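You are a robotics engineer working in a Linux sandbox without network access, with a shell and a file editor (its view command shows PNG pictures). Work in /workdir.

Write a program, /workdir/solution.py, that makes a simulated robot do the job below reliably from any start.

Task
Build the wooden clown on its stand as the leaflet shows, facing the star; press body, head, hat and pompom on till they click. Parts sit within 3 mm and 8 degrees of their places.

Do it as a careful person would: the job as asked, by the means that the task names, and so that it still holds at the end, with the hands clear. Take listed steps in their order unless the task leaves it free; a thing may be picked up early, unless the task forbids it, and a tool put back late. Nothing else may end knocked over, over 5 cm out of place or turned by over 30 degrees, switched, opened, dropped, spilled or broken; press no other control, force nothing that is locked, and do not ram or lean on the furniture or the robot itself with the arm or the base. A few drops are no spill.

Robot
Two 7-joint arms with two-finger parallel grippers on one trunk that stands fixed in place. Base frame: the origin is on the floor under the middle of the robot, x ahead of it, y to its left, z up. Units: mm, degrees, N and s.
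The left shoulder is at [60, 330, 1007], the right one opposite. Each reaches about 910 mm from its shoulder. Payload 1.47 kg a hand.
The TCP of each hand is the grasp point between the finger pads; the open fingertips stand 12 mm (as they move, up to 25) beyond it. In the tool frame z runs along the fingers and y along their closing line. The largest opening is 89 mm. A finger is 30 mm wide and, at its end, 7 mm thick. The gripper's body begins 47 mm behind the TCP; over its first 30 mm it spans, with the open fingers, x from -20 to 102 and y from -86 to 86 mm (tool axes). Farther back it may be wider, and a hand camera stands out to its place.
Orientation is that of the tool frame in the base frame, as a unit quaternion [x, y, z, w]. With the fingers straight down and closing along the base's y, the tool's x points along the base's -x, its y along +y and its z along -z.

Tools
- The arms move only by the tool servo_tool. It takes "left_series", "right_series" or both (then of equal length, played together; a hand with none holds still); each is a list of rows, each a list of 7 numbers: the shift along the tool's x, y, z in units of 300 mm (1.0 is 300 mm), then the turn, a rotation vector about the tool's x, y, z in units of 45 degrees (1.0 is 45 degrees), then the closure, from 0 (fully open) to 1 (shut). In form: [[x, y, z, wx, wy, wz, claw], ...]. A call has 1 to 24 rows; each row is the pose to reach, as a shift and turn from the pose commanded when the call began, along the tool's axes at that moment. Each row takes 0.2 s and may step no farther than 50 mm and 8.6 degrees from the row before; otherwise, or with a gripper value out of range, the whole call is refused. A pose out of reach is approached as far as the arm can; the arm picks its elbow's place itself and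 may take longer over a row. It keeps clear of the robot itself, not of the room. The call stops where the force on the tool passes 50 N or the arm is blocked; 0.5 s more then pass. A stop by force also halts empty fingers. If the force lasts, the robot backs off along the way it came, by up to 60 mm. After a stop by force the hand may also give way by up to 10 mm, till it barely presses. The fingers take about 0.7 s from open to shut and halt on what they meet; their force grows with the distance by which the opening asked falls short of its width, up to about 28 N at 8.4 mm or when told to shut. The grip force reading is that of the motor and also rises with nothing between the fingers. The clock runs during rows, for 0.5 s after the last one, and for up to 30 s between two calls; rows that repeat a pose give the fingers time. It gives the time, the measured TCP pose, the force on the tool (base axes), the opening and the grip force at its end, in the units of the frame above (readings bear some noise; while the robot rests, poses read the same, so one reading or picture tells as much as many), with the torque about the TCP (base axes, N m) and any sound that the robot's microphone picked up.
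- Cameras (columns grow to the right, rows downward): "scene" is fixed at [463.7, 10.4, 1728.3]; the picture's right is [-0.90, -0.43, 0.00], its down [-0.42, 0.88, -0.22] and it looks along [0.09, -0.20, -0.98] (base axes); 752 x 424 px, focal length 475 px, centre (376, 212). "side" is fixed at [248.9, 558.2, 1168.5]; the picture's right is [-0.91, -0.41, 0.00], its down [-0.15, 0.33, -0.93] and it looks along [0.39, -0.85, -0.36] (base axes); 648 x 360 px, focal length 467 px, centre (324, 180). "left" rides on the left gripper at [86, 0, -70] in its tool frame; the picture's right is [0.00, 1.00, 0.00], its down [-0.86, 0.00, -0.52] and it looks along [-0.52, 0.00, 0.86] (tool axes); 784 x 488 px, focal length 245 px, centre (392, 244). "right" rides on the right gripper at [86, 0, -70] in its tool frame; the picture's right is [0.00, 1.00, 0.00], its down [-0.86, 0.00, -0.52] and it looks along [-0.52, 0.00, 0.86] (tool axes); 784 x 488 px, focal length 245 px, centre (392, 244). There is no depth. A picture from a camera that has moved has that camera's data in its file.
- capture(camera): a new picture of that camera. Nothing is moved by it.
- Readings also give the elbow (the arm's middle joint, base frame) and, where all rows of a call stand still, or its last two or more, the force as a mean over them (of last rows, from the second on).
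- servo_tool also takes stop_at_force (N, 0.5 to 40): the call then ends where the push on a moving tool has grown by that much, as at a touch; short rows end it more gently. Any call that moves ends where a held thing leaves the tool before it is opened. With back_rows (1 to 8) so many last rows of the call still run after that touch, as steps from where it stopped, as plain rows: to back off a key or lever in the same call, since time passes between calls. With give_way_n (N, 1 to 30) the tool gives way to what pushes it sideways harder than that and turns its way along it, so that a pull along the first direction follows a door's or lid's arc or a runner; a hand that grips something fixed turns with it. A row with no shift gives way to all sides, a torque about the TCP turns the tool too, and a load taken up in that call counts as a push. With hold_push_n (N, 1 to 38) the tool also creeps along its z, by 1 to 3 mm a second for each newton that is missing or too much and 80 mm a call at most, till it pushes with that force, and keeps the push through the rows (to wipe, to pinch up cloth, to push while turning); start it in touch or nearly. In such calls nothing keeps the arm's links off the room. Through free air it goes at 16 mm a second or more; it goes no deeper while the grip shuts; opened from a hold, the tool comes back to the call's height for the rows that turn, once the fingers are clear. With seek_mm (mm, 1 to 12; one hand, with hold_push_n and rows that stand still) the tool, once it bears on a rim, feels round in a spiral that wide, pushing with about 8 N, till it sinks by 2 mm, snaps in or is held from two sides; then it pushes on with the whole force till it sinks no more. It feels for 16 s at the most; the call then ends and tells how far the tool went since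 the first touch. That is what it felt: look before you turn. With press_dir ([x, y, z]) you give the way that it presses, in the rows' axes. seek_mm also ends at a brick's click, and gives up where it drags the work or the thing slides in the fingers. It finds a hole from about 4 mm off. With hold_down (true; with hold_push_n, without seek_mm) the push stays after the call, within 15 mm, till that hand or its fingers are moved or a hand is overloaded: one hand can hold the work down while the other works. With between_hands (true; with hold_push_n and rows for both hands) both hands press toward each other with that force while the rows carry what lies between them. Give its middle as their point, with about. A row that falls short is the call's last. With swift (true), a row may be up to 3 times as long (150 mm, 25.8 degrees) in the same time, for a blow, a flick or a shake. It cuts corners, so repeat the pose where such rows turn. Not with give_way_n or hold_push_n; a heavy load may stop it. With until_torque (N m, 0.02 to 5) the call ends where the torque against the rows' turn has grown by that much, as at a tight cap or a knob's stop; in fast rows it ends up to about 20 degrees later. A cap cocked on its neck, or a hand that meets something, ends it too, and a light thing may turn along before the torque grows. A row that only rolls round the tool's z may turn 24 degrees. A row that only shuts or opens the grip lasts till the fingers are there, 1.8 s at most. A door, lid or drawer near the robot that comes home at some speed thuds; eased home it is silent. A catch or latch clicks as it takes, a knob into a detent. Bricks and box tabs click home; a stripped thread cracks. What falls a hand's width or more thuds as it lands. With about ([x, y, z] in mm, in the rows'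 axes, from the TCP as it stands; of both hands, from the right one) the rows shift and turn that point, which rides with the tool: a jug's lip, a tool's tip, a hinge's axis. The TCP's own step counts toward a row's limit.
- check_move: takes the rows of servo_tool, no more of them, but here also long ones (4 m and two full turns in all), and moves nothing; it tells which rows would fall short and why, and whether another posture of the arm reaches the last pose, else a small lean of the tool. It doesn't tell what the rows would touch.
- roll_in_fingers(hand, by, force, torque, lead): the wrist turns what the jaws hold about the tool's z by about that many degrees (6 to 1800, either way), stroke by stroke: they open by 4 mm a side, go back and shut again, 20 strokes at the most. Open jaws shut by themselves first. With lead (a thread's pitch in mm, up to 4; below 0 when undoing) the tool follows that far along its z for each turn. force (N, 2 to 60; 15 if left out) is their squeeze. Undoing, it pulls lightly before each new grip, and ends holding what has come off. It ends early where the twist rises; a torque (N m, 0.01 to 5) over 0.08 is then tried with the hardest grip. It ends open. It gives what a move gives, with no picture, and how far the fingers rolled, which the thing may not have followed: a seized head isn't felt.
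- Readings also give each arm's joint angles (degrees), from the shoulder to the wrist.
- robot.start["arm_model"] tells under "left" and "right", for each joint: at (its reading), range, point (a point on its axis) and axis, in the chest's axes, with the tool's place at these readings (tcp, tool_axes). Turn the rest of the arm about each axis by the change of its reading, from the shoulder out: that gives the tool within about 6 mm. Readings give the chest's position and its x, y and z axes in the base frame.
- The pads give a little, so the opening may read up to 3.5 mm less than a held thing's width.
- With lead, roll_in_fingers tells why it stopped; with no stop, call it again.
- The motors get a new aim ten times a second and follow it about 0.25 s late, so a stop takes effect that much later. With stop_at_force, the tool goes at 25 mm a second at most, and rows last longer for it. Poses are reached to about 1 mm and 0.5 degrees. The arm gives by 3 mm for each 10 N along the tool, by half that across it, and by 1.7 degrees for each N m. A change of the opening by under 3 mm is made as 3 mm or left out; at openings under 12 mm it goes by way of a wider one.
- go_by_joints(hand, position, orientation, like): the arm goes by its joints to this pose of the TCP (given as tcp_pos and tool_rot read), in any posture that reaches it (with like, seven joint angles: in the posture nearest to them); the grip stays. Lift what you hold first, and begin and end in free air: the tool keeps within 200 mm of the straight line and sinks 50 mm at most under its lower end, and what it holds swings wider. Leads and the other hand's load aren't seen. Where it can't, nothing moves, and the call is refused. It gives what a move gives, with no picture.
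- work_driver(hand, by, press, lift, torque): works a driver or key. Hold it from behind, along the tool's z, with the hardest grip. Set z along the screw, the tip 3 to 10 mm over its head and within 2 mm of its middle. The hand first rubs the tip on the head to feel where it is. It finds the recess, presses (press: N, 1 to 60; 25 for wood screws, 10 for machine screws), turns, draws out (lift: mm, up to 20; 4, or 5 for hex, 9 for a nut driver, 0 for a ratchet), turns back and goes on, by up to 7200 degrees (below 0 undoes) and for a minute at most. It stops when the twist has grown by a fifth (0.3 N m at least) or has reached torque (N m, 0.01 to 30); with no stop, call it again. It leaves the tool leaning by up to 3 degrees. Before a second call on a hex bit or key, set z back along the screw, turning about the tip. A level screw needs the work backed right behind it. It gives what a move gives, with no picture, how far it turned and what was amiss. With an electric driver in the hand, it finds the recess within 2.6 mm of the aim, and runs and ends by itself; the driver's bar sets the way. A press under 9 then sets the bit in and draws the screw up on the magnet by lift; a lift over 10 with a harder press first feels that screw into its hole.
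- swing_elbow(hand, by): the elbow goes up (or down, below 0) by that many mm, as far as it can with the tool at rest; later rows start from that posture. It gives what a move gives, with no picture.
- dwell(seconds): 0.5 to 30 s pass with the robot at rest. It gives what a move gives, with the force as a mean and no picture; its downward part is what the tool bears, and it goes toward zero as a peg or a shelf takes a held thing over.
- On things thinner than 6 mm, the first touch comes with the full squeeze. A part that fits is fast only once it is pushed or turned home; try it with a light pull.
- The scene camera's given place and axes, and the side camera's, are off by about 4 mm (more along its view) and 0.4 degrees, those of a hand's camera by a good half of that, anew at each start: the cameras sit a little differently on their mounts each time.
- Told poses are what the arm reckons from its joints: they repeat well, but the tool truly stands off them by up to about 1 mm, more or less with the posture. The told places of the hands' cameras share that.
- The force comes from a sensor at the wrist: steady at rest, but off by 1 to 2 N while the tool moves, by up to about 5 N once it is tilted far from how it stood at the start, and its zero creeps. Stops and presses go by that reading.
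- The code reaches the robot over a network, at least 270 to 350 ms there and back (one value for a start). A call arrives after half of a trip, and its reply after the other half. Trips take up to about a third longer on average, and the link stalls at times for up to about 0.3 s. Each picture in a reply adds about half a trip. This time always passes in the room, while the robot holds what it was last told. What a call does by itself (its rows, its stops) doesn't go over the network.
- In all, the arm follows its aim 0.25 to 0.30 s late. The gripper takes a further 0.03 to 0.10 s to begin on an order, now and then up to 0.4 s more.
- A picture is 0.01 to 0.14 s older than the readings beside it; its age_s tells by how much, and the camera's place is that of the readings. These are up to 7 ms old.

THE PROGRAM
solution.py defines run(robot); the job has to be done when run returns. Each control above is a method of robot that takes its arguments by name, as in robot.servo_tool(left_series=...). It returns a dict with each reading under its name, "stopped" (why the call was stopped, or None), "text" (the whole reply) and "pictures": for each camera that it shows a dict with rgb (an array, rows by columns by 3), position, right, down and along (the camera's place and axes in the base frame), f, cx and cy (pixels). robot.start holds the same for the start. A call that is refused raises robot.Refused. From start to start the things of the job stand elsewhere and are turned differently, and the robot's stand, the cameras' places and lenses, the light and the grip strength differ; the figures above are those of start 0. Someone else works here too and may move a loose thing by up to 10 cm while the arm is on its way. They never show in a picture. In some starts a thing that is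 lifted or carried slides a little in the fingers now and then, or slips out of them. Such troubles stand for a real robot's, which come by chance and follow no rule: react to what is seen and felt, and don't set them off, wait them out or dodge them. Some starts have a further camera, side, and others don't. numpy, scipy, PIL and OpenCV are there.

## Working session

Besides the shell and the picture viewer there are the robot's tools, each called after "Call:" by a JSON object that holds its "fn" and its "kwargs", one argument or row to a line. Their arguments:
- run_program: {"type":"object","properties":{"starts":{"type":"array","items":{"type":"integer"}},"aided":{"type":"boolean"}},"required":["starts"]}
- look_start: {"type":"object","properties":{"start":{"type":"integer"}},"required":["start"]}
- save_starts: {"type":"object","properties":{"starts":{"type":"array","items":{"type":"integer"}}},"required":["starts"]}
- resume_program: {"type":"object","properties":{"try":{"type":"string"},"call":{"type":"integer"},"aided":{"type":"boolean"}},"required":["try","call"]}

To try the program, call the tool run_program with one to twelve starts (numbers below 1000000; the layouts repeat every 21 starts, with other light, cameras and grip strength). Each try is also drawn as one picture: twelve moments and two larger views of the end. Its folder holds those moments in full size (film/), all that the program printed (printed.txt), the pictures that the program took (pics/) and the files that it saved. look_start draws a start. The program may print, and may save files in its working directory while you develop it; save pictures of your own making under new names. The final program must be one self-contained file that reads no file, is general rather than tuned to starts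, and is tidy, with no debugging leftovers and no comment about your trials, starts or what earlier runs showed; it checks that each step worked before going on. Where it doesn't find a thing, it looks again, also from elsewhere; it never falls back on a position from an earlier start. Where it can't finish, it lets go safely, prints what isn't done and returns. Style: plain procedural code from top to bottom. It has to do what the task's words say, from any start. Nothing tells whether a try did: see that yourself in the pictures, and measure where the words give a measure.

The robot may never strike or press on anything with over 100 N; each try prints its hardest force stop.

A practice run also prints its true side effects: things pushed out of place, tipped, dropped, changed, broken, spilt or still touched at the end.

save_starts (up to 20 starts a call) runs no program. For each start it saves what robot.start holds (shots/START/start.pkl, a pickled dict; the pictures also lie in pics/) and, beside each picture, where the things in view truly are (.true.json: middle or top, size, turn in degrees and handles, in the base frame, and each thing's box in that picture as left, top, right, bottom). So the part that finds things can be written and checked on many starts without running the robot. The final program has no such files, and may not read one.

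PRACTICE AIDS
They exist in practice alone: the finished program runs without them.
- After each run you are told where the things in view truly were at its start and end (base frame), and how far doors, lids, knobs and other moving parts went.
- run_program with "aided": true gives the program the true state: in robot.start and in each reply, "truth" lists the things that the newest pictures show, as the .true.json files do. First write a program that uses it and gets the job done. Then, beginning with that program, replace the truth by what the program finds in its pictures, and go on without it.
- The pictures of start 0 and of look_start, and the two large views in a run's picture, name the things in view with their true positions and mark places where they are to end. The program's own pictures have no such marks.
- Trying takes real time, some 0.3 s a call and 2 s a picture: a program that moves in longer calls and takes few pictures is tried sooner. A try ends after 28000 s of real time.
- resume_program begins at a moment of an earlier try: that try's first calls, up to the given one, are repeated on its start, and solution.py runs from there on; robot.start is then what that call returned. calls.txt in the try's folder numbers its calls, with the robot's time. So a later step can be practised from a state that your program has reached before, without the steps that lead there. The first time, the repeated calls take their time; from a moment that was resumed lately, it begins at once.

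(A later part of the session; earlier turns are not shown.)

```bash
cd /workdir && cat src/a_head.py src/d_arms.py
```

```text
"""Builds the wooden clown on its stand.

The hand cameras survey the table and calibrate themselves, and a model of every part is fitted
to the pictures.  Each part is then picked up, passed to the other hand or set down again where
the first grip does not suit its place, lined up over its peg while the free hand watches,
lowered by feel, pressed home if it clicks, and checked.

Units are mm, degrees and N.  A pose is a 4 x 4 matrix in the base frame.
"""
import cv2
import numpy as np
from scipy import ndimage
from scipy.sparse.csgraph import dijkstra
from scipy.spatial import ConvexHull, KDTree
from scipy.spatial.transform import Rotation

HANDS = ('right', 'left')
OTHER = {'right': 'left', 'left': 'right'}
FULL_OPENING = 88.9
UP = np.array([0.0, 0.0, 1.0])
RNG = np.random.default_rng(0)

# The leaflet: each part's seats on the stand (x, y, z, turn), how far its peg goes in, and what carries it.
STEPS = dict(
    shoe=dict(seats=((-15, 0, 14.5, 0), (15, 0, 14.5, 0)), entry=59.5, carrier='stand'),
    frill=dict(seats=((-15, 0, 26.8, 0), (15, 0, 26.8, 0)), entry=47.2, carrier='stand'),
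    bead=dict(seats=((-15, 0, 35, 0), (15, 0, 35, 0)), entry=39, carrier='stand'),
    body=dict(seats=((0, 0, 59.6, 0),), entry=14.4, carrier='stand'),
    arm=dict(seats=((-19, 0, 98.2, 180), (19, 0, 98.2, 0)), entry=10.4, carrier='body'),
    ruff=dict(seats=((0, 0, 113, 0),), entry=22.5, carrier='body'),
    head=dict(seats=((0, 0, 122.4, 0),), entry=13.2, carrier='body'),
    hair=dict(seats=((0, 0, 162.4, 0),), entry=20, carrier='head'),
    hat=dict(seats=((0, 0, 170.6, 0),), entry=11.8, carrier='head'),
    pompom=dict(seats=((0, 0, 196.6, 0),), entry=7, carrier='hat'),
    balloon=dict(seats=((42, 28, 2.4, 0),), entry=11.6, carrier='stand'))
CLICKING = dict(body=(52.8, 8), head=(39.9, 5.8), hat=(25.9, 5), pompom=(16, 0))   # top face and width of the peg on it
LOOSE = ('shoe', 'frill', 'bead', 'ruff', 'hair', 'balloon')
ROUND = ('frill', 'bead', 'ruff', 'hair', 'hat', 'pompom', 'balloon')
TWO_SIDED = ('frill', 'bead', 'ruff', 'hair')

LINK = {}      # the robot, and how many clicks it has heard
ARMS = {}      # for each hand: its kinematic chain, its readings, its camera and what it holds
ROOM = {}      # table, wall, leaflet and clutter, as surveyed
THINGS = []    # the stand, the rack and the parts, as last seen


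# ---------------------------------------------------------------- poses

def frame(position=(0, 0, 0), rotation=np.eye(3)):
    """A pose, or an array of poses, from positions and rotation matrices."""
    position, rotation = np.asarray(position, float), np.asarray(rotation, float)
    pose = np.zeros(np.broadcast_shapes(position.shape[:-1], rotation.shape[:-2]) + (4, 4))
    pose[..., :3, :3], pose[..., :3, 3], pose[..., 3, 3] = rotation, position, 1
    return pose


def turn(axes, *angles):
    """Rotation matrices for successive turns about the moving axes, as in turn('ZY', 90, 45)."""
    angles = np.stack(np.broadcast_arrays(*angles), -1)
    matrices = Rotation.from_euler(axes, angles.reshape(-1, len(axes)), degrees=True).as_matrix()
    return matrices.reshape(angles.shape[:-1] + (3, 3))


def from_vector(vector):
    return Rotation.from_rotvec(vector, degrees=True).as_matrix()


def to_vector(rotation):
    return Rotation.from_matrix(rotation).as_rotvec(degrees=True)


def invert(pose):
    back = np.swapaxes(pose[..., :3, :3], -1, -2)
    return frame(-(back @ pose[..., :3, 3:])[..., 0], back)


def apply(pose, points):
    """Points (n x 3) carried by a pose, or by each of several poses."""
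    return points @ np.swapaxes(pose[..., :3, :3], -1, -2) + pose[..., None, :3, 3]


def shifted(pose, shift):
    return frame(pose[..., :3, 3] + shift, pose[..., :3, :3])


def backed(tools, distance):
    return shifted(tools, -distance * tools[..., :3, 2])


def length(vectors):
    return np.sqrt((np.asarray(vectors) ** 2).sum(-1))


def unit(vectors):
    return vectors / (length(vectors)[..., None] + 1e-12)


def angle_between(a, b):
    return np.degrees(np.arccos(np.clip((unit(a) * unit(b)).sum(-1), -1, 1)))


def swing_between(a, b):
    """The least turn that takes one direction to another."""
    return from_vector(unit(np.cross(a, b)) * angle_between(a, b)[..., None])


def heading(vector):
    return np.degrees(np.arctan2(vector[..., 1], vector[..., 0]))


def aim(azimuth, tilt, roll=0.0):
    """Tool axes with the fingers tilted from straight down towards an azimuth; camera uppermost at no roll."""
    return turn('ZY', azimuth, -np.asarray(tilt)) @ np.diag([1.0, -1.0, -1.0]) @ turn('Z', roll)
# ---------------------------------------------------------------- arms

JOINT_LOW = np.array([-165, -105, -165, 30, -165, -75, -168.0])
JOINT_HIGH = np.array([165, 108, 165, 170, 165, 140, 168.0])
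LINK_RADII = np.array([65, 65, 68, 62, 62, 58, 52, 46, 42, 48, 56, 54, 56, 48, 46.0])
RAISES = ((18, 0, 0), (40, 0, 0), (65, 0, 0), (95, 0, 0), (0, 0, 60), (40, 50, 0), (150, 30, 0), (90, 90, 0),
          (30, 0, 130))       # ways of rising from a pose: up, towards the shoulder, and back along the fingers
STRAIGHT_WRIST = -13   # near this angle of the sixth joint an arm may flip to another posture
EMPTY = 1.5            # fingers that shut further than this hold nothing


class Setback(Exception):
    """A step did not work as planned and has to be planned anew."""


class NoWay(Setback):
    """An arm was not moved, as no free way was found for it."""


def take_readings(reply):
    for hand in HANDS:
        ARMS[hand].update(
            pose=frame(reply[hand + '_tcp_pos'], Rotation.from_quat(reply[hand + '_tool_rot']).as_matrix()),
            joints=np.array(reply[hand + '_joint angles']), opening=reply[hand + '_width'],
            force=np.array(reply[hand + '_force']))
    LINK['time'] = reply['time']  # DEV
    heard = reply.get('text', '').partition('heard:')[2].partition('\n')[0]
    if heard: log('HEARD', heard)  # DEV
    LINK['clicks'] = LINK.get('clicks', 0) + ('snap' in heard or 'click' in heard)
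    return reply


def load_arms(start):
    chest = np.array(start['chest position'])
    for hand in HANDS:
        model = start['arm_model'][hand]
        axes = unit(np.array(model['axis'], float))
        tool = Rotation.from_matrix(np.array(model['tool_axes']).T).as_matrix()
        ARMS[hand] = dict(zero=np.array(model['at']), axes=axes, pivots=np.array(model['point']) + chest,
                          skews=np.array([np.cross(np.eye(3), axis) for axis in axes]),
                          tool=frame(np.array(model['tcp']) + chest, tool),
                          claw=0.0, mount=np.eye(4), load=None, trail=[], barred=[])
    take_readings(start)


def forward(hand, joints):
    """Tool poses for rows of joint angles, with a point on each joint's axis and that axis."""
    arm = ARMS[hand]
    angles = np.radians(np.atleast_2d(joints) - arm['zero'])[..., None, None]
    rotation, shift = np.tile(np.eye(3), (len(angles), 1, 1)), 0
    pivots, axes = [], []
    for i, skew in enumerate(arm['skews']):
        pivots.append(rotation @ arm['pivots'][i] + shift)
        axes.append(rotation @ arm['axes'][i])
        rotation = rotation @ (np.eye(3) + np.sin(angles[:, i]) * skew + (1 - np.cos(angles[:, i])) * (skew @ skew))
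        shift = pivots[-1] - rotation @ arm['pivots'][i]
    return frame(shift, rotation) @ arm['tool'], np.stack(pivots, 1), np.stack(axes, 1)


def inverse(hand, poses, seed=None, rounds=30):
    """Joint angles for tool poses, and which are reached.  The elbow is kept upright and off the wall."""
    poses = poses.reshape(-1, 4, 4)
    joints = np.tile([0.0, 30, 0, 80, 0, 45, 0], (len(poses), 1))
    if seed is None:
        side = 1 if hand == 'right' else -1
        joints[:, 0] = side * heading(poses[:, :3, 3] - 200 * poses[:, :3, 2] - ARMS[hand]['pivots'][0])
        rest = np.swapaxes(forward(hand, joints)[0][:, :3, :3], 1, 2) @ poses[:, :3, :3]
        roll = np.arctan2(rest[:, 1, 0] - rest[:, 0, 1], rest[:, 0, 0] + rest[:, 1, 1])
        joints[:, 6] = np.clip(side * np.degrees(roll), -165, 165)
    else:
        joints[:] = seed
    for step in range(rounds):
        now, pivots, axes = forward(hand, joints)
        error = np.c_[(poses[:, :3, 3] - now[:, :3, 3]) / 250,
                      np.radians(to_vector(poses[:, :3, :3] @ np.swapaxes(now[:, :3, :3], 1, 2)))]
        columns = np.concatenate([np.cross(axes, now[:, None, :3, 3] - pivots) / 250, axes], 2)
        jacobian = np.swapaxes(columns, 1, 2)
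        early = step < rounds - 6
        pull = -np.radians(joints) * [0, 0, 0.3, 0, 0.09, 0, 0] * (early and seed is None)
        if early and hand == 'right':
            forearm = pivots[:, 3] + 40 * axes[:, 4] - 72 * axes[:, 3]
            inward = np.cross(axes[:, :3], forearm[:, None] - pivots[:, :3])[..., 1]
            pull[:, :3] += inward * np.maximum(0, ROOM['wall'] + 135 - forearm[:, 1:2]) / 50000
        damped = jacobian @ columns + np.eye(6) * (0.01 if early else 1e-4)
        change = columns @ np.linalg.solve(damped, error[..., None] - jacobian @ pull[..., None])
        change = np.degrees(change[..., 0] + pull)
        change *= np.minimum(1, 20 / (np.abs(change).max(1, keepdims=True) + 1e-9))
        joints = np.clip(joints + change, JOINT_LOW, JOINT_HIGH)
    now = forward(hand, joints)[0]
    return joints, (length(poses[:, :3, 3] - now[:, :3, 3]) < 1) & (np.abs(poses - now)[:, :3, :3].max((1, 2)) < 0.006)


def glided(hand, poses, joints):
    """Like inverse, for poses to which the tool glides from some postures: the elbow then goes where it will."""
    return inverse(hand, poses, joints, 6)


def strain(joints):
    """Grows from nothing as postures near a joint's limit, a straight arm or a wrist bent far back."""
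    slack = np.minimum(joints - JOINT_LOW, JOINT_HIGH - joints)
    return (np.maximum(0, 1 - slack / 20) ** 2).sum(-1) + (np.maximum(0, -35 - joints[..., 5]) / 20) ** 2


def link_balls(hand, joints):
    """Tool poses, and the centres of balls (with LINK_RADII) that cover the arm."""
    poses, pivots, axes = forward(hand, joints)
    side = 1 if hand == 'left' else -1
    shoulder, elbow, wrist = pivots[:, 1], pivots[:, 3], pivots[:, 4]
    upper, fore, elbow_out, wrist_out = (side * axes[:, i] * sign for i, sign in ((2, -1), (4, -1), (3, 1), (5, 1)))
    flange, knuckle = (poses[:, :3, 3] - back * poses[:, :3, 2] for back in (150, 250))
    return poses, np.stack([
        shoulder + 130 * upper, shoulder + 215 * upper, elbow - 20 * elbow_out, elbow + 72 * elbow_out,
        wrist - 310 * fore + 55 * elbow_out, wrist - 245 * fore + 20 * elbow_out, wrist - 180 * fore,
        wrist - 120 * fore + 55 * wrist_out, wrist - 60 * fore + 80 * wrist_out, wrist + 70 * wrist_out,
        wrist - 15 * wrist_out, (wrist + knuckle) / 2, knuckle, (knuckle + flange) / 2, flange], 1)


def edge_gap(points, lean=0.0):
    """How far points are from the side wall and from the foot of the leaflets, or from their leaning face."""
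    ahead = np.interp(points[..., 1], *ROOM['leaflet']) - points[..., 0]
    return np.minimum(points[..., 1] - ROOM['wall'], 0.96 * ahead + lean * (points[..., 2] - ROOM['top']))


def room_gap(points):
    """How far points are from the table top, the side wall and the leaflets."""
    return np.minimum(points[..., 2] - ROOM['top'], edge_gap(points, 0.28))


def trunk_gap(points):
    """How far points are from the robot's trunk, which lies between, behind and below the shoulders."""
    mirrored = np.stack([points[..., 0], np.abs(points[..., 1]), points[..., 2]], -1)
    return length(np.maximum(mirrored - ARMS['left']['pivots'][1], 0)) - 75


def hand_points(opening):
    opening = round(opening)
    if ('skin', opening) not in MODELS:
        pieces = hand_pieces(opening)
        MODELS['skin', opening] = np.concatenate([surface(pieces[:6], 4)[0], surface(pieces[6:], 9)[0]]
                                                 + [piece['corners'] for piece in pieces])
    return MODELS['skin', opening]


def hand_gap(poses, opening, points, most=60.0, webbed=False):
    """How far a hand at each of these poses stays from some points, up to most.

    A webbed hand also fills the space through which its fingers shut.
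    """
    gaps, pieces = np.full(len(poses), float(most)), hand_pieces(opening)
    pieces = pieces[:10:2] + pieces[10:]
    if webbed:
        pieces.append(block((DARK,), (-15, 15, 0, 1 + opening / 2, -47), (-15, 15, 0, 1 + opening / 2, fingertip(18))))
    if not len(poses):
        return gaps
    spots = poses[:, :3, 3]
    points = points[((points > spots.min(0) - 180 - most) & (points < spots.max(0) + 180 + most)).all(1)]
    for start in range(0, len(poses) if len(points) else 0, 64):
        back = invert(poses[start:start + 64]).astype(np.float32)
        x, y, z = np.swapaxes(back[:, :3, :3] @ points.T.astype(np.float32) + back[:, :3, 3:], 0, 1)
        y = np.abs(y)
        near = (z < 26 + most) & (z > -160 - most) & (y < opening / 2 + 48 + most) & (np.abs(x - 30) < 88 + most)
        near &= (z < -45 + most) | ((np.abs(x) < 19 + most) & (y < opening / 2 + 42 + most))
        owner = start + np.nonzero(near)[0]
        np.minimum.at(gaps, owner, distance_to(pieces, np.c_[x[near], y[near], z[near]]))
    return gaps


def points_of(things, spacing=None):
    points = np.concatenate([apply(thing['pose'], MODELS[thing['kind']]['points']) for thing in things]
                            + [np.zeros((0, 3))])
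    return points if spacing is None else points[thin_out(points, spacing)]


def known_things(*but):
    return [thing for thing in THINGS if not thing.get('lost') and all(thing is not other for other in but)]


def standing_things():
    return [thing for thing in known_things() if all(thing is not ARMS[hand]['load'] for hand in HANDS)]


def arm_gaps(hand, joints, obstacles, other_joints=None):
    """How far an arm's links, short of the hand, stay from the room, the trunk, some points and the other arm."""
    poses, balls = link_balls(hand, joints)
    gaps = np.minimum((room_gap(balls) - LINK_RADII).min(1), (trunk_gap(balls) - LINK_RADII)[:, 2:].min(1))
    high = obstacles[obstacles[:, 2] > balls[..., 2].min() - 120]
    if len(high):
        nearest = KDTree(high[thin_out(high, 12)]).query(balls[:, 6:], distance_upper_bound=130)[0]
        gaps = np.minimum(gaps, (nearest - LINK_RADII[6:]).min(1))
    if other_joints is not None:
        other_poses, others = link_balls(OTHER[hand], other_joints)
        apart = length(balls[:, :, None] - others[:, None]) - LINK_RADII[:, None] - LINK_RADII
        gaps = np.minimum(gaps, apart.min((1, 2)))
        for tools, links in ((poses, others), (other_poses, balls)):
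            for back, radius in ((0, 35), (70, 60)):
                apart = length(backed(tools, back)[:, None, :3, 3] - links) - LINK_RADII - radius
                gaps = np.minimum(gaps, apart[:, :-2].min(1))
    return gaps


def free_gaps(hand, joints, obstacles, other_joints=None):
    """How far an arm, its hand and its load stay from everything, the other arm included."""
    arm, other = ARMS[hand], ARMS[OTHER[hand]]
    other_joints = other['joints'] if other_joints is None else other_joints
    other_pose, other_balls = link_balls(OTHER[hand], other_joints)
    beside = [obstacles, apply(other_pose[0], hand_points(other['opening']))]
    if other['load'] is not None:
        beside.append(apply(other_pose[0] @ other['grip'], MODELS[other['load']['kind']]['points'][::4]))
    beside = np.concatenate(beside)
    poses = forward(hand, joints)[0]
    corners = np.concatenate([piece['corners'] for piece in hand_pieces(arm['opening'])])
    gaps = np.minimum(arm_gaps(hand, joints, beside, other_joints), hand_gap(poses, arm['opening'], beside, 40, True))
    if arm['load'] is not None:
        model = MODELS[arm['load']['kind']]
        corners = np.concatenate([corners, apply(arm['grip'], model['hull'][thin_out(model['hull'], 8)])])
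        for i, local in enumerate(apply(invert(poses @ arm['grip']), beside)):
            near = local[length(local - model['middle']) < model['radius'] + 30]
            gaps[i] = (distance_to(model['core'], near) - 3).min(initial=gaps[i])
    corners = apply(poses, corners)
    gaps = np.minimum(gaps, (length(corners[:, :, None] - other_balls[0]) - LINK_RADII).min((1, 2)))
    return np.minimum(gaps, room_gap(corners).min(1))


def all_obstacles():
    return np.concatenate([points_of(standing_things(), 6), ROOM['clutter']])


def leg_is_free(hand, start, end, obstacles, room):
    """Whether the straight way between two postures keeps clear, with the hand ahead and a load over the table."""
    arm = ARMS[hand]
    way = np.linspace(start, end, int(np.abs(end - start).max() / 3) + 3)
    ahead = forward(hand, way)[0][:, 0, 3]
    if ahead.min() < min(320 if arm['load'] is None else ROOM['front'] + 30, ahead[0], ahead[-1]) - 15:
        return False
    if any(np.abs(way - barred).max(1).min() < min(8, np.abs(start - barred).max()) for barred in arm['barred'][-4:]):
        return False
    ends = free_gaps(hand, way[[0, -1]], obstacles)
    needed = np.min([np.minimum(room, ends[i] - 2 + 0.4 * np.abs(way - way[i]).max(1)) for i in (0, -1)], 0)
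    coarse = np.arange(len(way)) % 4 == 2
    return all((free_gaps(hand, way[some], obstacles) >= needed[some]).all()
               for some in (coarse, ~coarse) if some.any())


def way_out(hand, joints):
    """The end of a short, straight way that takes a hand from a tight spot to where it may safely swing about."""
    obstacles, steps = all_obstacles(), np.arange(8, 73, 8)
    gap = free_gaps(hand, joints[None], obstacles)[0]
    if gap > 17:
        return joints
    pose = forward(hand, joints)[0][0]
    back, inward = -pose[:3, 2], unit((ARMS[hand]['pivots'][0] - pose[:3, 3]) * [1, 1, 0])
    ways = unit(np.r_[[back, UP, back + UP, inward, inward + UP], back + RNG.normal(0, 0.5, (7, 3))])
    postures, reached = glided(hand, shifted(pose, ways[:, None] * steps[:, None]), joints)
    gaps = np.where(reached, free_gaps(hand, postures, obstacles), -np.inf).reshape(len(ways), -1)
    worth = np.minimum(gaps, 22) - steps / 16 - np.arange(len(ways))[:, None] / 6
    worth[np.minimum.accumulate(gaps, 1) < min(gap - 1, 8)] = -np.inf
    return postures[worth.argmax()] if worth.max() > gap else joints


def get_clear(hand):
    arm = ARMS[hand]
    posture = way_out(hand, arm['joints'])
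    if posture is not arm['joints']:
        glide(hand, forward(hand, posture)[0], 12)


def waypoints(hand, ends, obstacles, room, count, low):
    """Free postures for a way between two ends: raised from them, passed lately, and at random towards parking.

    For a low way there are also some with the tool near its straight line.
    """
    arm = ARMS[hand]
    poses = forward(hand, ends)[0]
    back = unit(arm['pivots'][0] - poses[:, :3, 3]) * [1, 1, 0]
    raised = [shifted(backed(poses, retreat), rise * UP + draw * back) for rise, draw, retreat in RAISES]
    raised, reached = inverse(hand, np.array(raised), np.tile(ends, (len(RAISES), 1)), 14)
    enough = np.tile(np.minimum(room, free_gaps(hand, ends, obstacles)), len(RAISES))
    raised = raised[reached & (free_gaps(hand, raised, obstacles) >= enough)]
    shares = RNG.random((count, 1))
    between = ends[0] + shares * (ends[1] - ends[0])
    strays = between + RNG.random((count, 1)) * (arm['parked'] - between) * [1, 1, 1, 1, 0.5, 0.5, 0]
    strays += RNG.normal(0, 1, (count, 7)) * [10, 10, 8, 10, 20, 20, 20]
    if low:
        spots = (poses[0] + shares[..., None] * (poses[1] - poses[0]))[:, :3, 3]
        spots += RNG.normal((0, 0, 10), (45, 45, 30), (count, 3))
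        near, reached = inverse(hand, frame(spots, forward(hand, between)[0][:, :3, :3]), between, 14)
        strays = np.r_[strays[::3], near[reached]]
    others = np.clip([*arm['trail'][-8:], arm['parked'], *strays], JOINT_LOW + 3, JOINT_HIGH - 3)
    others = others[(forward(hand, others)[0][:, 0, 3] > 330) & (free_gaps(hand, others, obstacles) > 25)]
    return np.concatenate([raised, others])


def exposure(spots):
    """From 0 to 1: how likely a thing that fell from some spots would bounce off the table or into other things."""
    others = ROOM['clutter'][thin_out(ROOM['clutter'] * [1, 1, 0], 12), :2]
    margins = np.minimum(spots[..., 0] - ROOM['front'], KDTree(others).query(spots[..., :2])[0] + 30)
    return np.exp(-np.clip(margins, 10, 160) / np.maximum(spots[..., 2] - ROOM['top'], 5))


def carrying_costs(hand, nodes):
    """For the legs between some postures: how far a load goes on each, weighted by its exposure."""
    arm, count = ARMS[hand], len(nodes)
    halfway = forward(hand, (nodes[:, None] + nodes).reshape(-1, 7) / 2)[0] @ arm['grip']
    spots = centre_of(dict(arm['load'], pose=halfway)).reshape(count, count, 3)
    weights = exposure(spots)
    halves = length(spots - spots.diagonal().T) * (weights + weights.diagonal())
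    return halves + halves.T


def cheapest_way(hand, nodes, obstacles, room, patience):
    """The cheapest free way from the first of some postures to the second, if any; legs are checked as needed."""
    costs = length((nodes[:, None] - nodes) * [1, 1, 0.7, 1, 0.4, 0.5, 0.3])
    costs += costs ** 2 / 150 + 15
    risks = 30 * strain(nodes) + 20 * (np.abs(nodes[:, 5] - STRAIGHT_WRIST) < 9)
    costs += risks + risks[:, None] + (0 if ARMS[hand]['load'] is None else carrying_costs(hand, nodes))
    costs[0, 1] = costs[1, 0] = np.inf
    proven = np.zeros(costs.shape, bool)
    for _ in range(patience):
        onward = dijkstra(costs, indices=1, return_predecessors=True)[1]
        if onward[0] < 0:
            break
        way = [0]
        while way[-1] != 1:
            way.append(onward[way[-1]])
        for a, b in sorted(zip(way, way[1:]), key=lambda leg: min(leg)):
            proven[a, b] = proven[b, a] = proven[a, b] or leg_is_free(hand, nodes[a], nodes[b], obstacles, room)
            if not proven[a, b]:
                costs[[a, b]] += 6 * ~proven[[a, b]]
                costs[a, b] = np.inf
                costs = np.maximum(costs, costs.T)
                break
        else:
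            log('route', hand, 'by', way, 'of', len(nodes), 'tries', _, 'room', room)  # DEV
            return list(nodes[way[1:]])
    return []


def route(hand, goal, patience):
    """Postures that lead an arm freely to a goal: low if it has a load, and closer to things if it must."""
    arm = ARMS[hand]
    ends, obstacles = np.array([arm['joints'], goal]), all_obstacles()
    for room, low in [(20, True)] * (arm['load'] is not None) + [(20, False)] + [(12, False)] * (patience > 200):
        if leg_is_free(hand, *ends, obstacles, room):
            return [goal]
        nodes = np.concatenate([ends, waypoints(hand, ends, obstacles, room, min(patience, 200), low)])
        way = cheapest_way(hand, nodes, obstacles, room, patience)
        if way:
            return way
    if patience > 200:
        arm['barred'] = []
    raise NoWay('no free way for the %s arm' % hand)


def hop_size(hand, start, end, most):
    """The share of a leg that go_by_joints can take at once, with the tool near its straight line.

    The forearm rolls only a little at a time while the wrist is straight, lest the elbow swing out.
    """
    hops = np.ceil(np.abs(end - start).max() / most + 1e-6)
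    while hops < 10:
        postures = np.linspace(start, start + (end - start) / hops, 12)
        spots = forward(hand, postures)[0][:, :3, 3]
        straight = (np.abs(postures[:, 4:6] - (0, STRAIGHT_WRIST)) < (30, 7)).all(1).any()
        if (length(spots - np.linspace(spots[0], spots[-1], 12)).max() < 110
                and spots[:, 2].min() > spots[[0, -1], 2].min() - 25
                and not (straight and np.ptp(postures[:, 4]) > 28)):
            break
        hops += 1
    return 1 / hops


def travel(hand, goal, patience=400):
    """Takes an arm to a posture through free air: by its joints, but straight out of and into tight spots."""
    arm, most, end = ARMS[hand], 100.0, goal
    if np.abs(arm['joints'] - end).max() < 5:
        return glide(hand, forward(hand, end)[0], 12)
    get_clear(hand)
    goal = way_out(hand, end)
    way = route(hand, goal, patience)
    arm['trail'] += [arm['joints'], *way[:-1]]
    for _ in range(60):
        share = hop_size(hand, arm['joints'], way[0], most)
        hop = share * (way[0] - arm['joints'])
        posture = arm['joints'] + hop
        pose = forward(hand, posture)[0][0]
        try:
            reply = take_readings(LINK['robot'].go_by_joints(
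                hand=hand, position=pose[:3, 3].tolist(), like=posture.tolist(),
                orientation=Rotation.from_matrix(pose[:3, :3]).as_quat().tolist()))
            most = min(100.0, 1.3 * most)
        except LINK['robot'].Refused:
            log('refused', hand, arm['joints'], posture, 'other', ARMS[OTHER[hand]]['joints'])  # DEV
            if np.abs(hop).max() > 15:
                most = 0.6 * np.abs(hop).max()
                continue
            reply = glide(hand, [pose], stop_at_force=10)
        log('hop', hand, pose[:3, 3], 'q', posture.round(), 'dq', (arm['joints'] - posture).round(), reply['stopped'])  # DEV
        if carry_loads(reply):
            continue
        if reply['stopped'] or length(arm['pose'][:3, 3] - pose[:3, 3]) > 15:
            log('STOPPED', remarks(reply), arm['pose'][:3, 3], pose[:3, 3])  # DEV
            arm['barred'].append(arm['joints'] + 6 * hop / np.abs(hop).max())
            raise Setback('the %s arm was stopped on its way' % hand)
        if np.abs(arm['joints'] - posture).max() > 40:
            way = route(hand, goal, patience)
        elif share == 1:
            way = way[1:]
            if not way and goal is not end:
                return glide(hand, forward(hand, end)[0], 12)
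            if not way:
                return carry_loads(take_readings(LINK['robot'].dwell(seconds=0.5)))
    raise Setback('the %s arm does not arrive' % hand)


def carry_loads(reply):
    """Moves what the hands hold along with them and notices when it is gone; tells of a stop by false alarm."""
    alarm = 'left the tool' in (reply['stopped'] or '')
    if alarm:
        take_readings(LINK['robot'].dwell(seconds=2))
    for hand in HANDS:
        arm = ARMS[hand]
        part = arm['load']
        if part is not None:
            part['pose'] = arm['pose'] @ arm['grip']
            if arm['opening'] < EMPTY:
                arm['load'] = None
                part.update(lost='seat' not in part, fallen=True, looked=False)
                raise Setback('the %s slipped out of the %s hand' % (part['kind'], hand))
    return alarm


def glide(hand, goals, stride=25.0, rest=0, resume=True, **options):
    """Moves the tool along straight lines through some poses, by at most stride mm a row."""
    arm = ARMS[hand]
    here, way = arm['pose'], []
    for goal in goals:
        shift, swing = goal[:3, 3] - here[:3, 3], to_vector(goal[:3, :3] @ here[:3, :3].T)
        count = int(max(1, np.ceil(length(shift) / stride), np.ceil(length(swing) / 5)))
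        shares = np.arange(1, count + 1)[:, None] / count
        way += list(frame(here[:3, 3] + shares * shift, from_vector(shares * swing) @ here[:3, :3]))
        here = goal
    way += [here] * rest
    here = arm['pose']
    while way:
        steps = invert(here) @ np.array(way[:24])
        rows = np.c_[steps[:, :3, 3] / 300, to_vector(steps[:, :3, :3]) / 45, np.full(len(steps), arm['claw'])]
        reply = take_readings(LINK['robot'].servo_tool(**{hand + '_series': rows.tolist()}, **options))
        here, way = way[:24][-1], way[24:]
        log('glide', hand, arm['pose'][:3, 3], 'err', arm['pose'][:3, 3] - here[:3, 3], 'F', arm['force'], 'w', arm['opening'], (reply['stopped'] or '')[:90])  # DEV
        if carry_loads(reply) and resume:
            return glide(hand, goals, stride, rest, False, **options)
        if reply['stopped']:
            break
    return reply


def set_opening(hand, opening):
    """Moves the fingers and waits for them; an opening of nothing grips with full force."""
    ARMS[hand]['claw'] = float(np.clip(1 - opening / FULL_OPENING, 0, 1))
    return glide(hand, [ARMS[hand]['pose']], rest=2)


def snapshot(hand):
    """A picture from a hand's camera, with the places of both hands in it."""
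    arm = ARMS[hand]
    shot = LINK['robot'].capture(camera=hand)
    picture = picture_from(shot['pictures'][hand])
    arm['pose'] = picture['told'] @ invert(CAMERA_MOUNT)
    carry_loads(shot)
    hands = [(hand_pieces(ARMS[each]['opening'])[:10 if each == hand else None], ARMS[each]['pose']) for each in HANDS]
    picture.update(hand=hand, pose=picture['told'] @ arm['mount'], hands=hands)
    if 'table' in arm:
        develop(picture, arm['table'])
    keep(picture, shot)  # DEV
    return picture


def picture_from(shot):
    axes = Rotation.from_matrix(np.array([shot['right'], shot['down'], shot['along']]).T).as_matrix()
    pose = frame(shot['position'], axes)
    return dict(raw=shot['rgb'], told=pose, pose=pose, f=shot['f'], centre=np.array([shot['cx'], shot['cy']], float),
                hand=None, hands=[])
```

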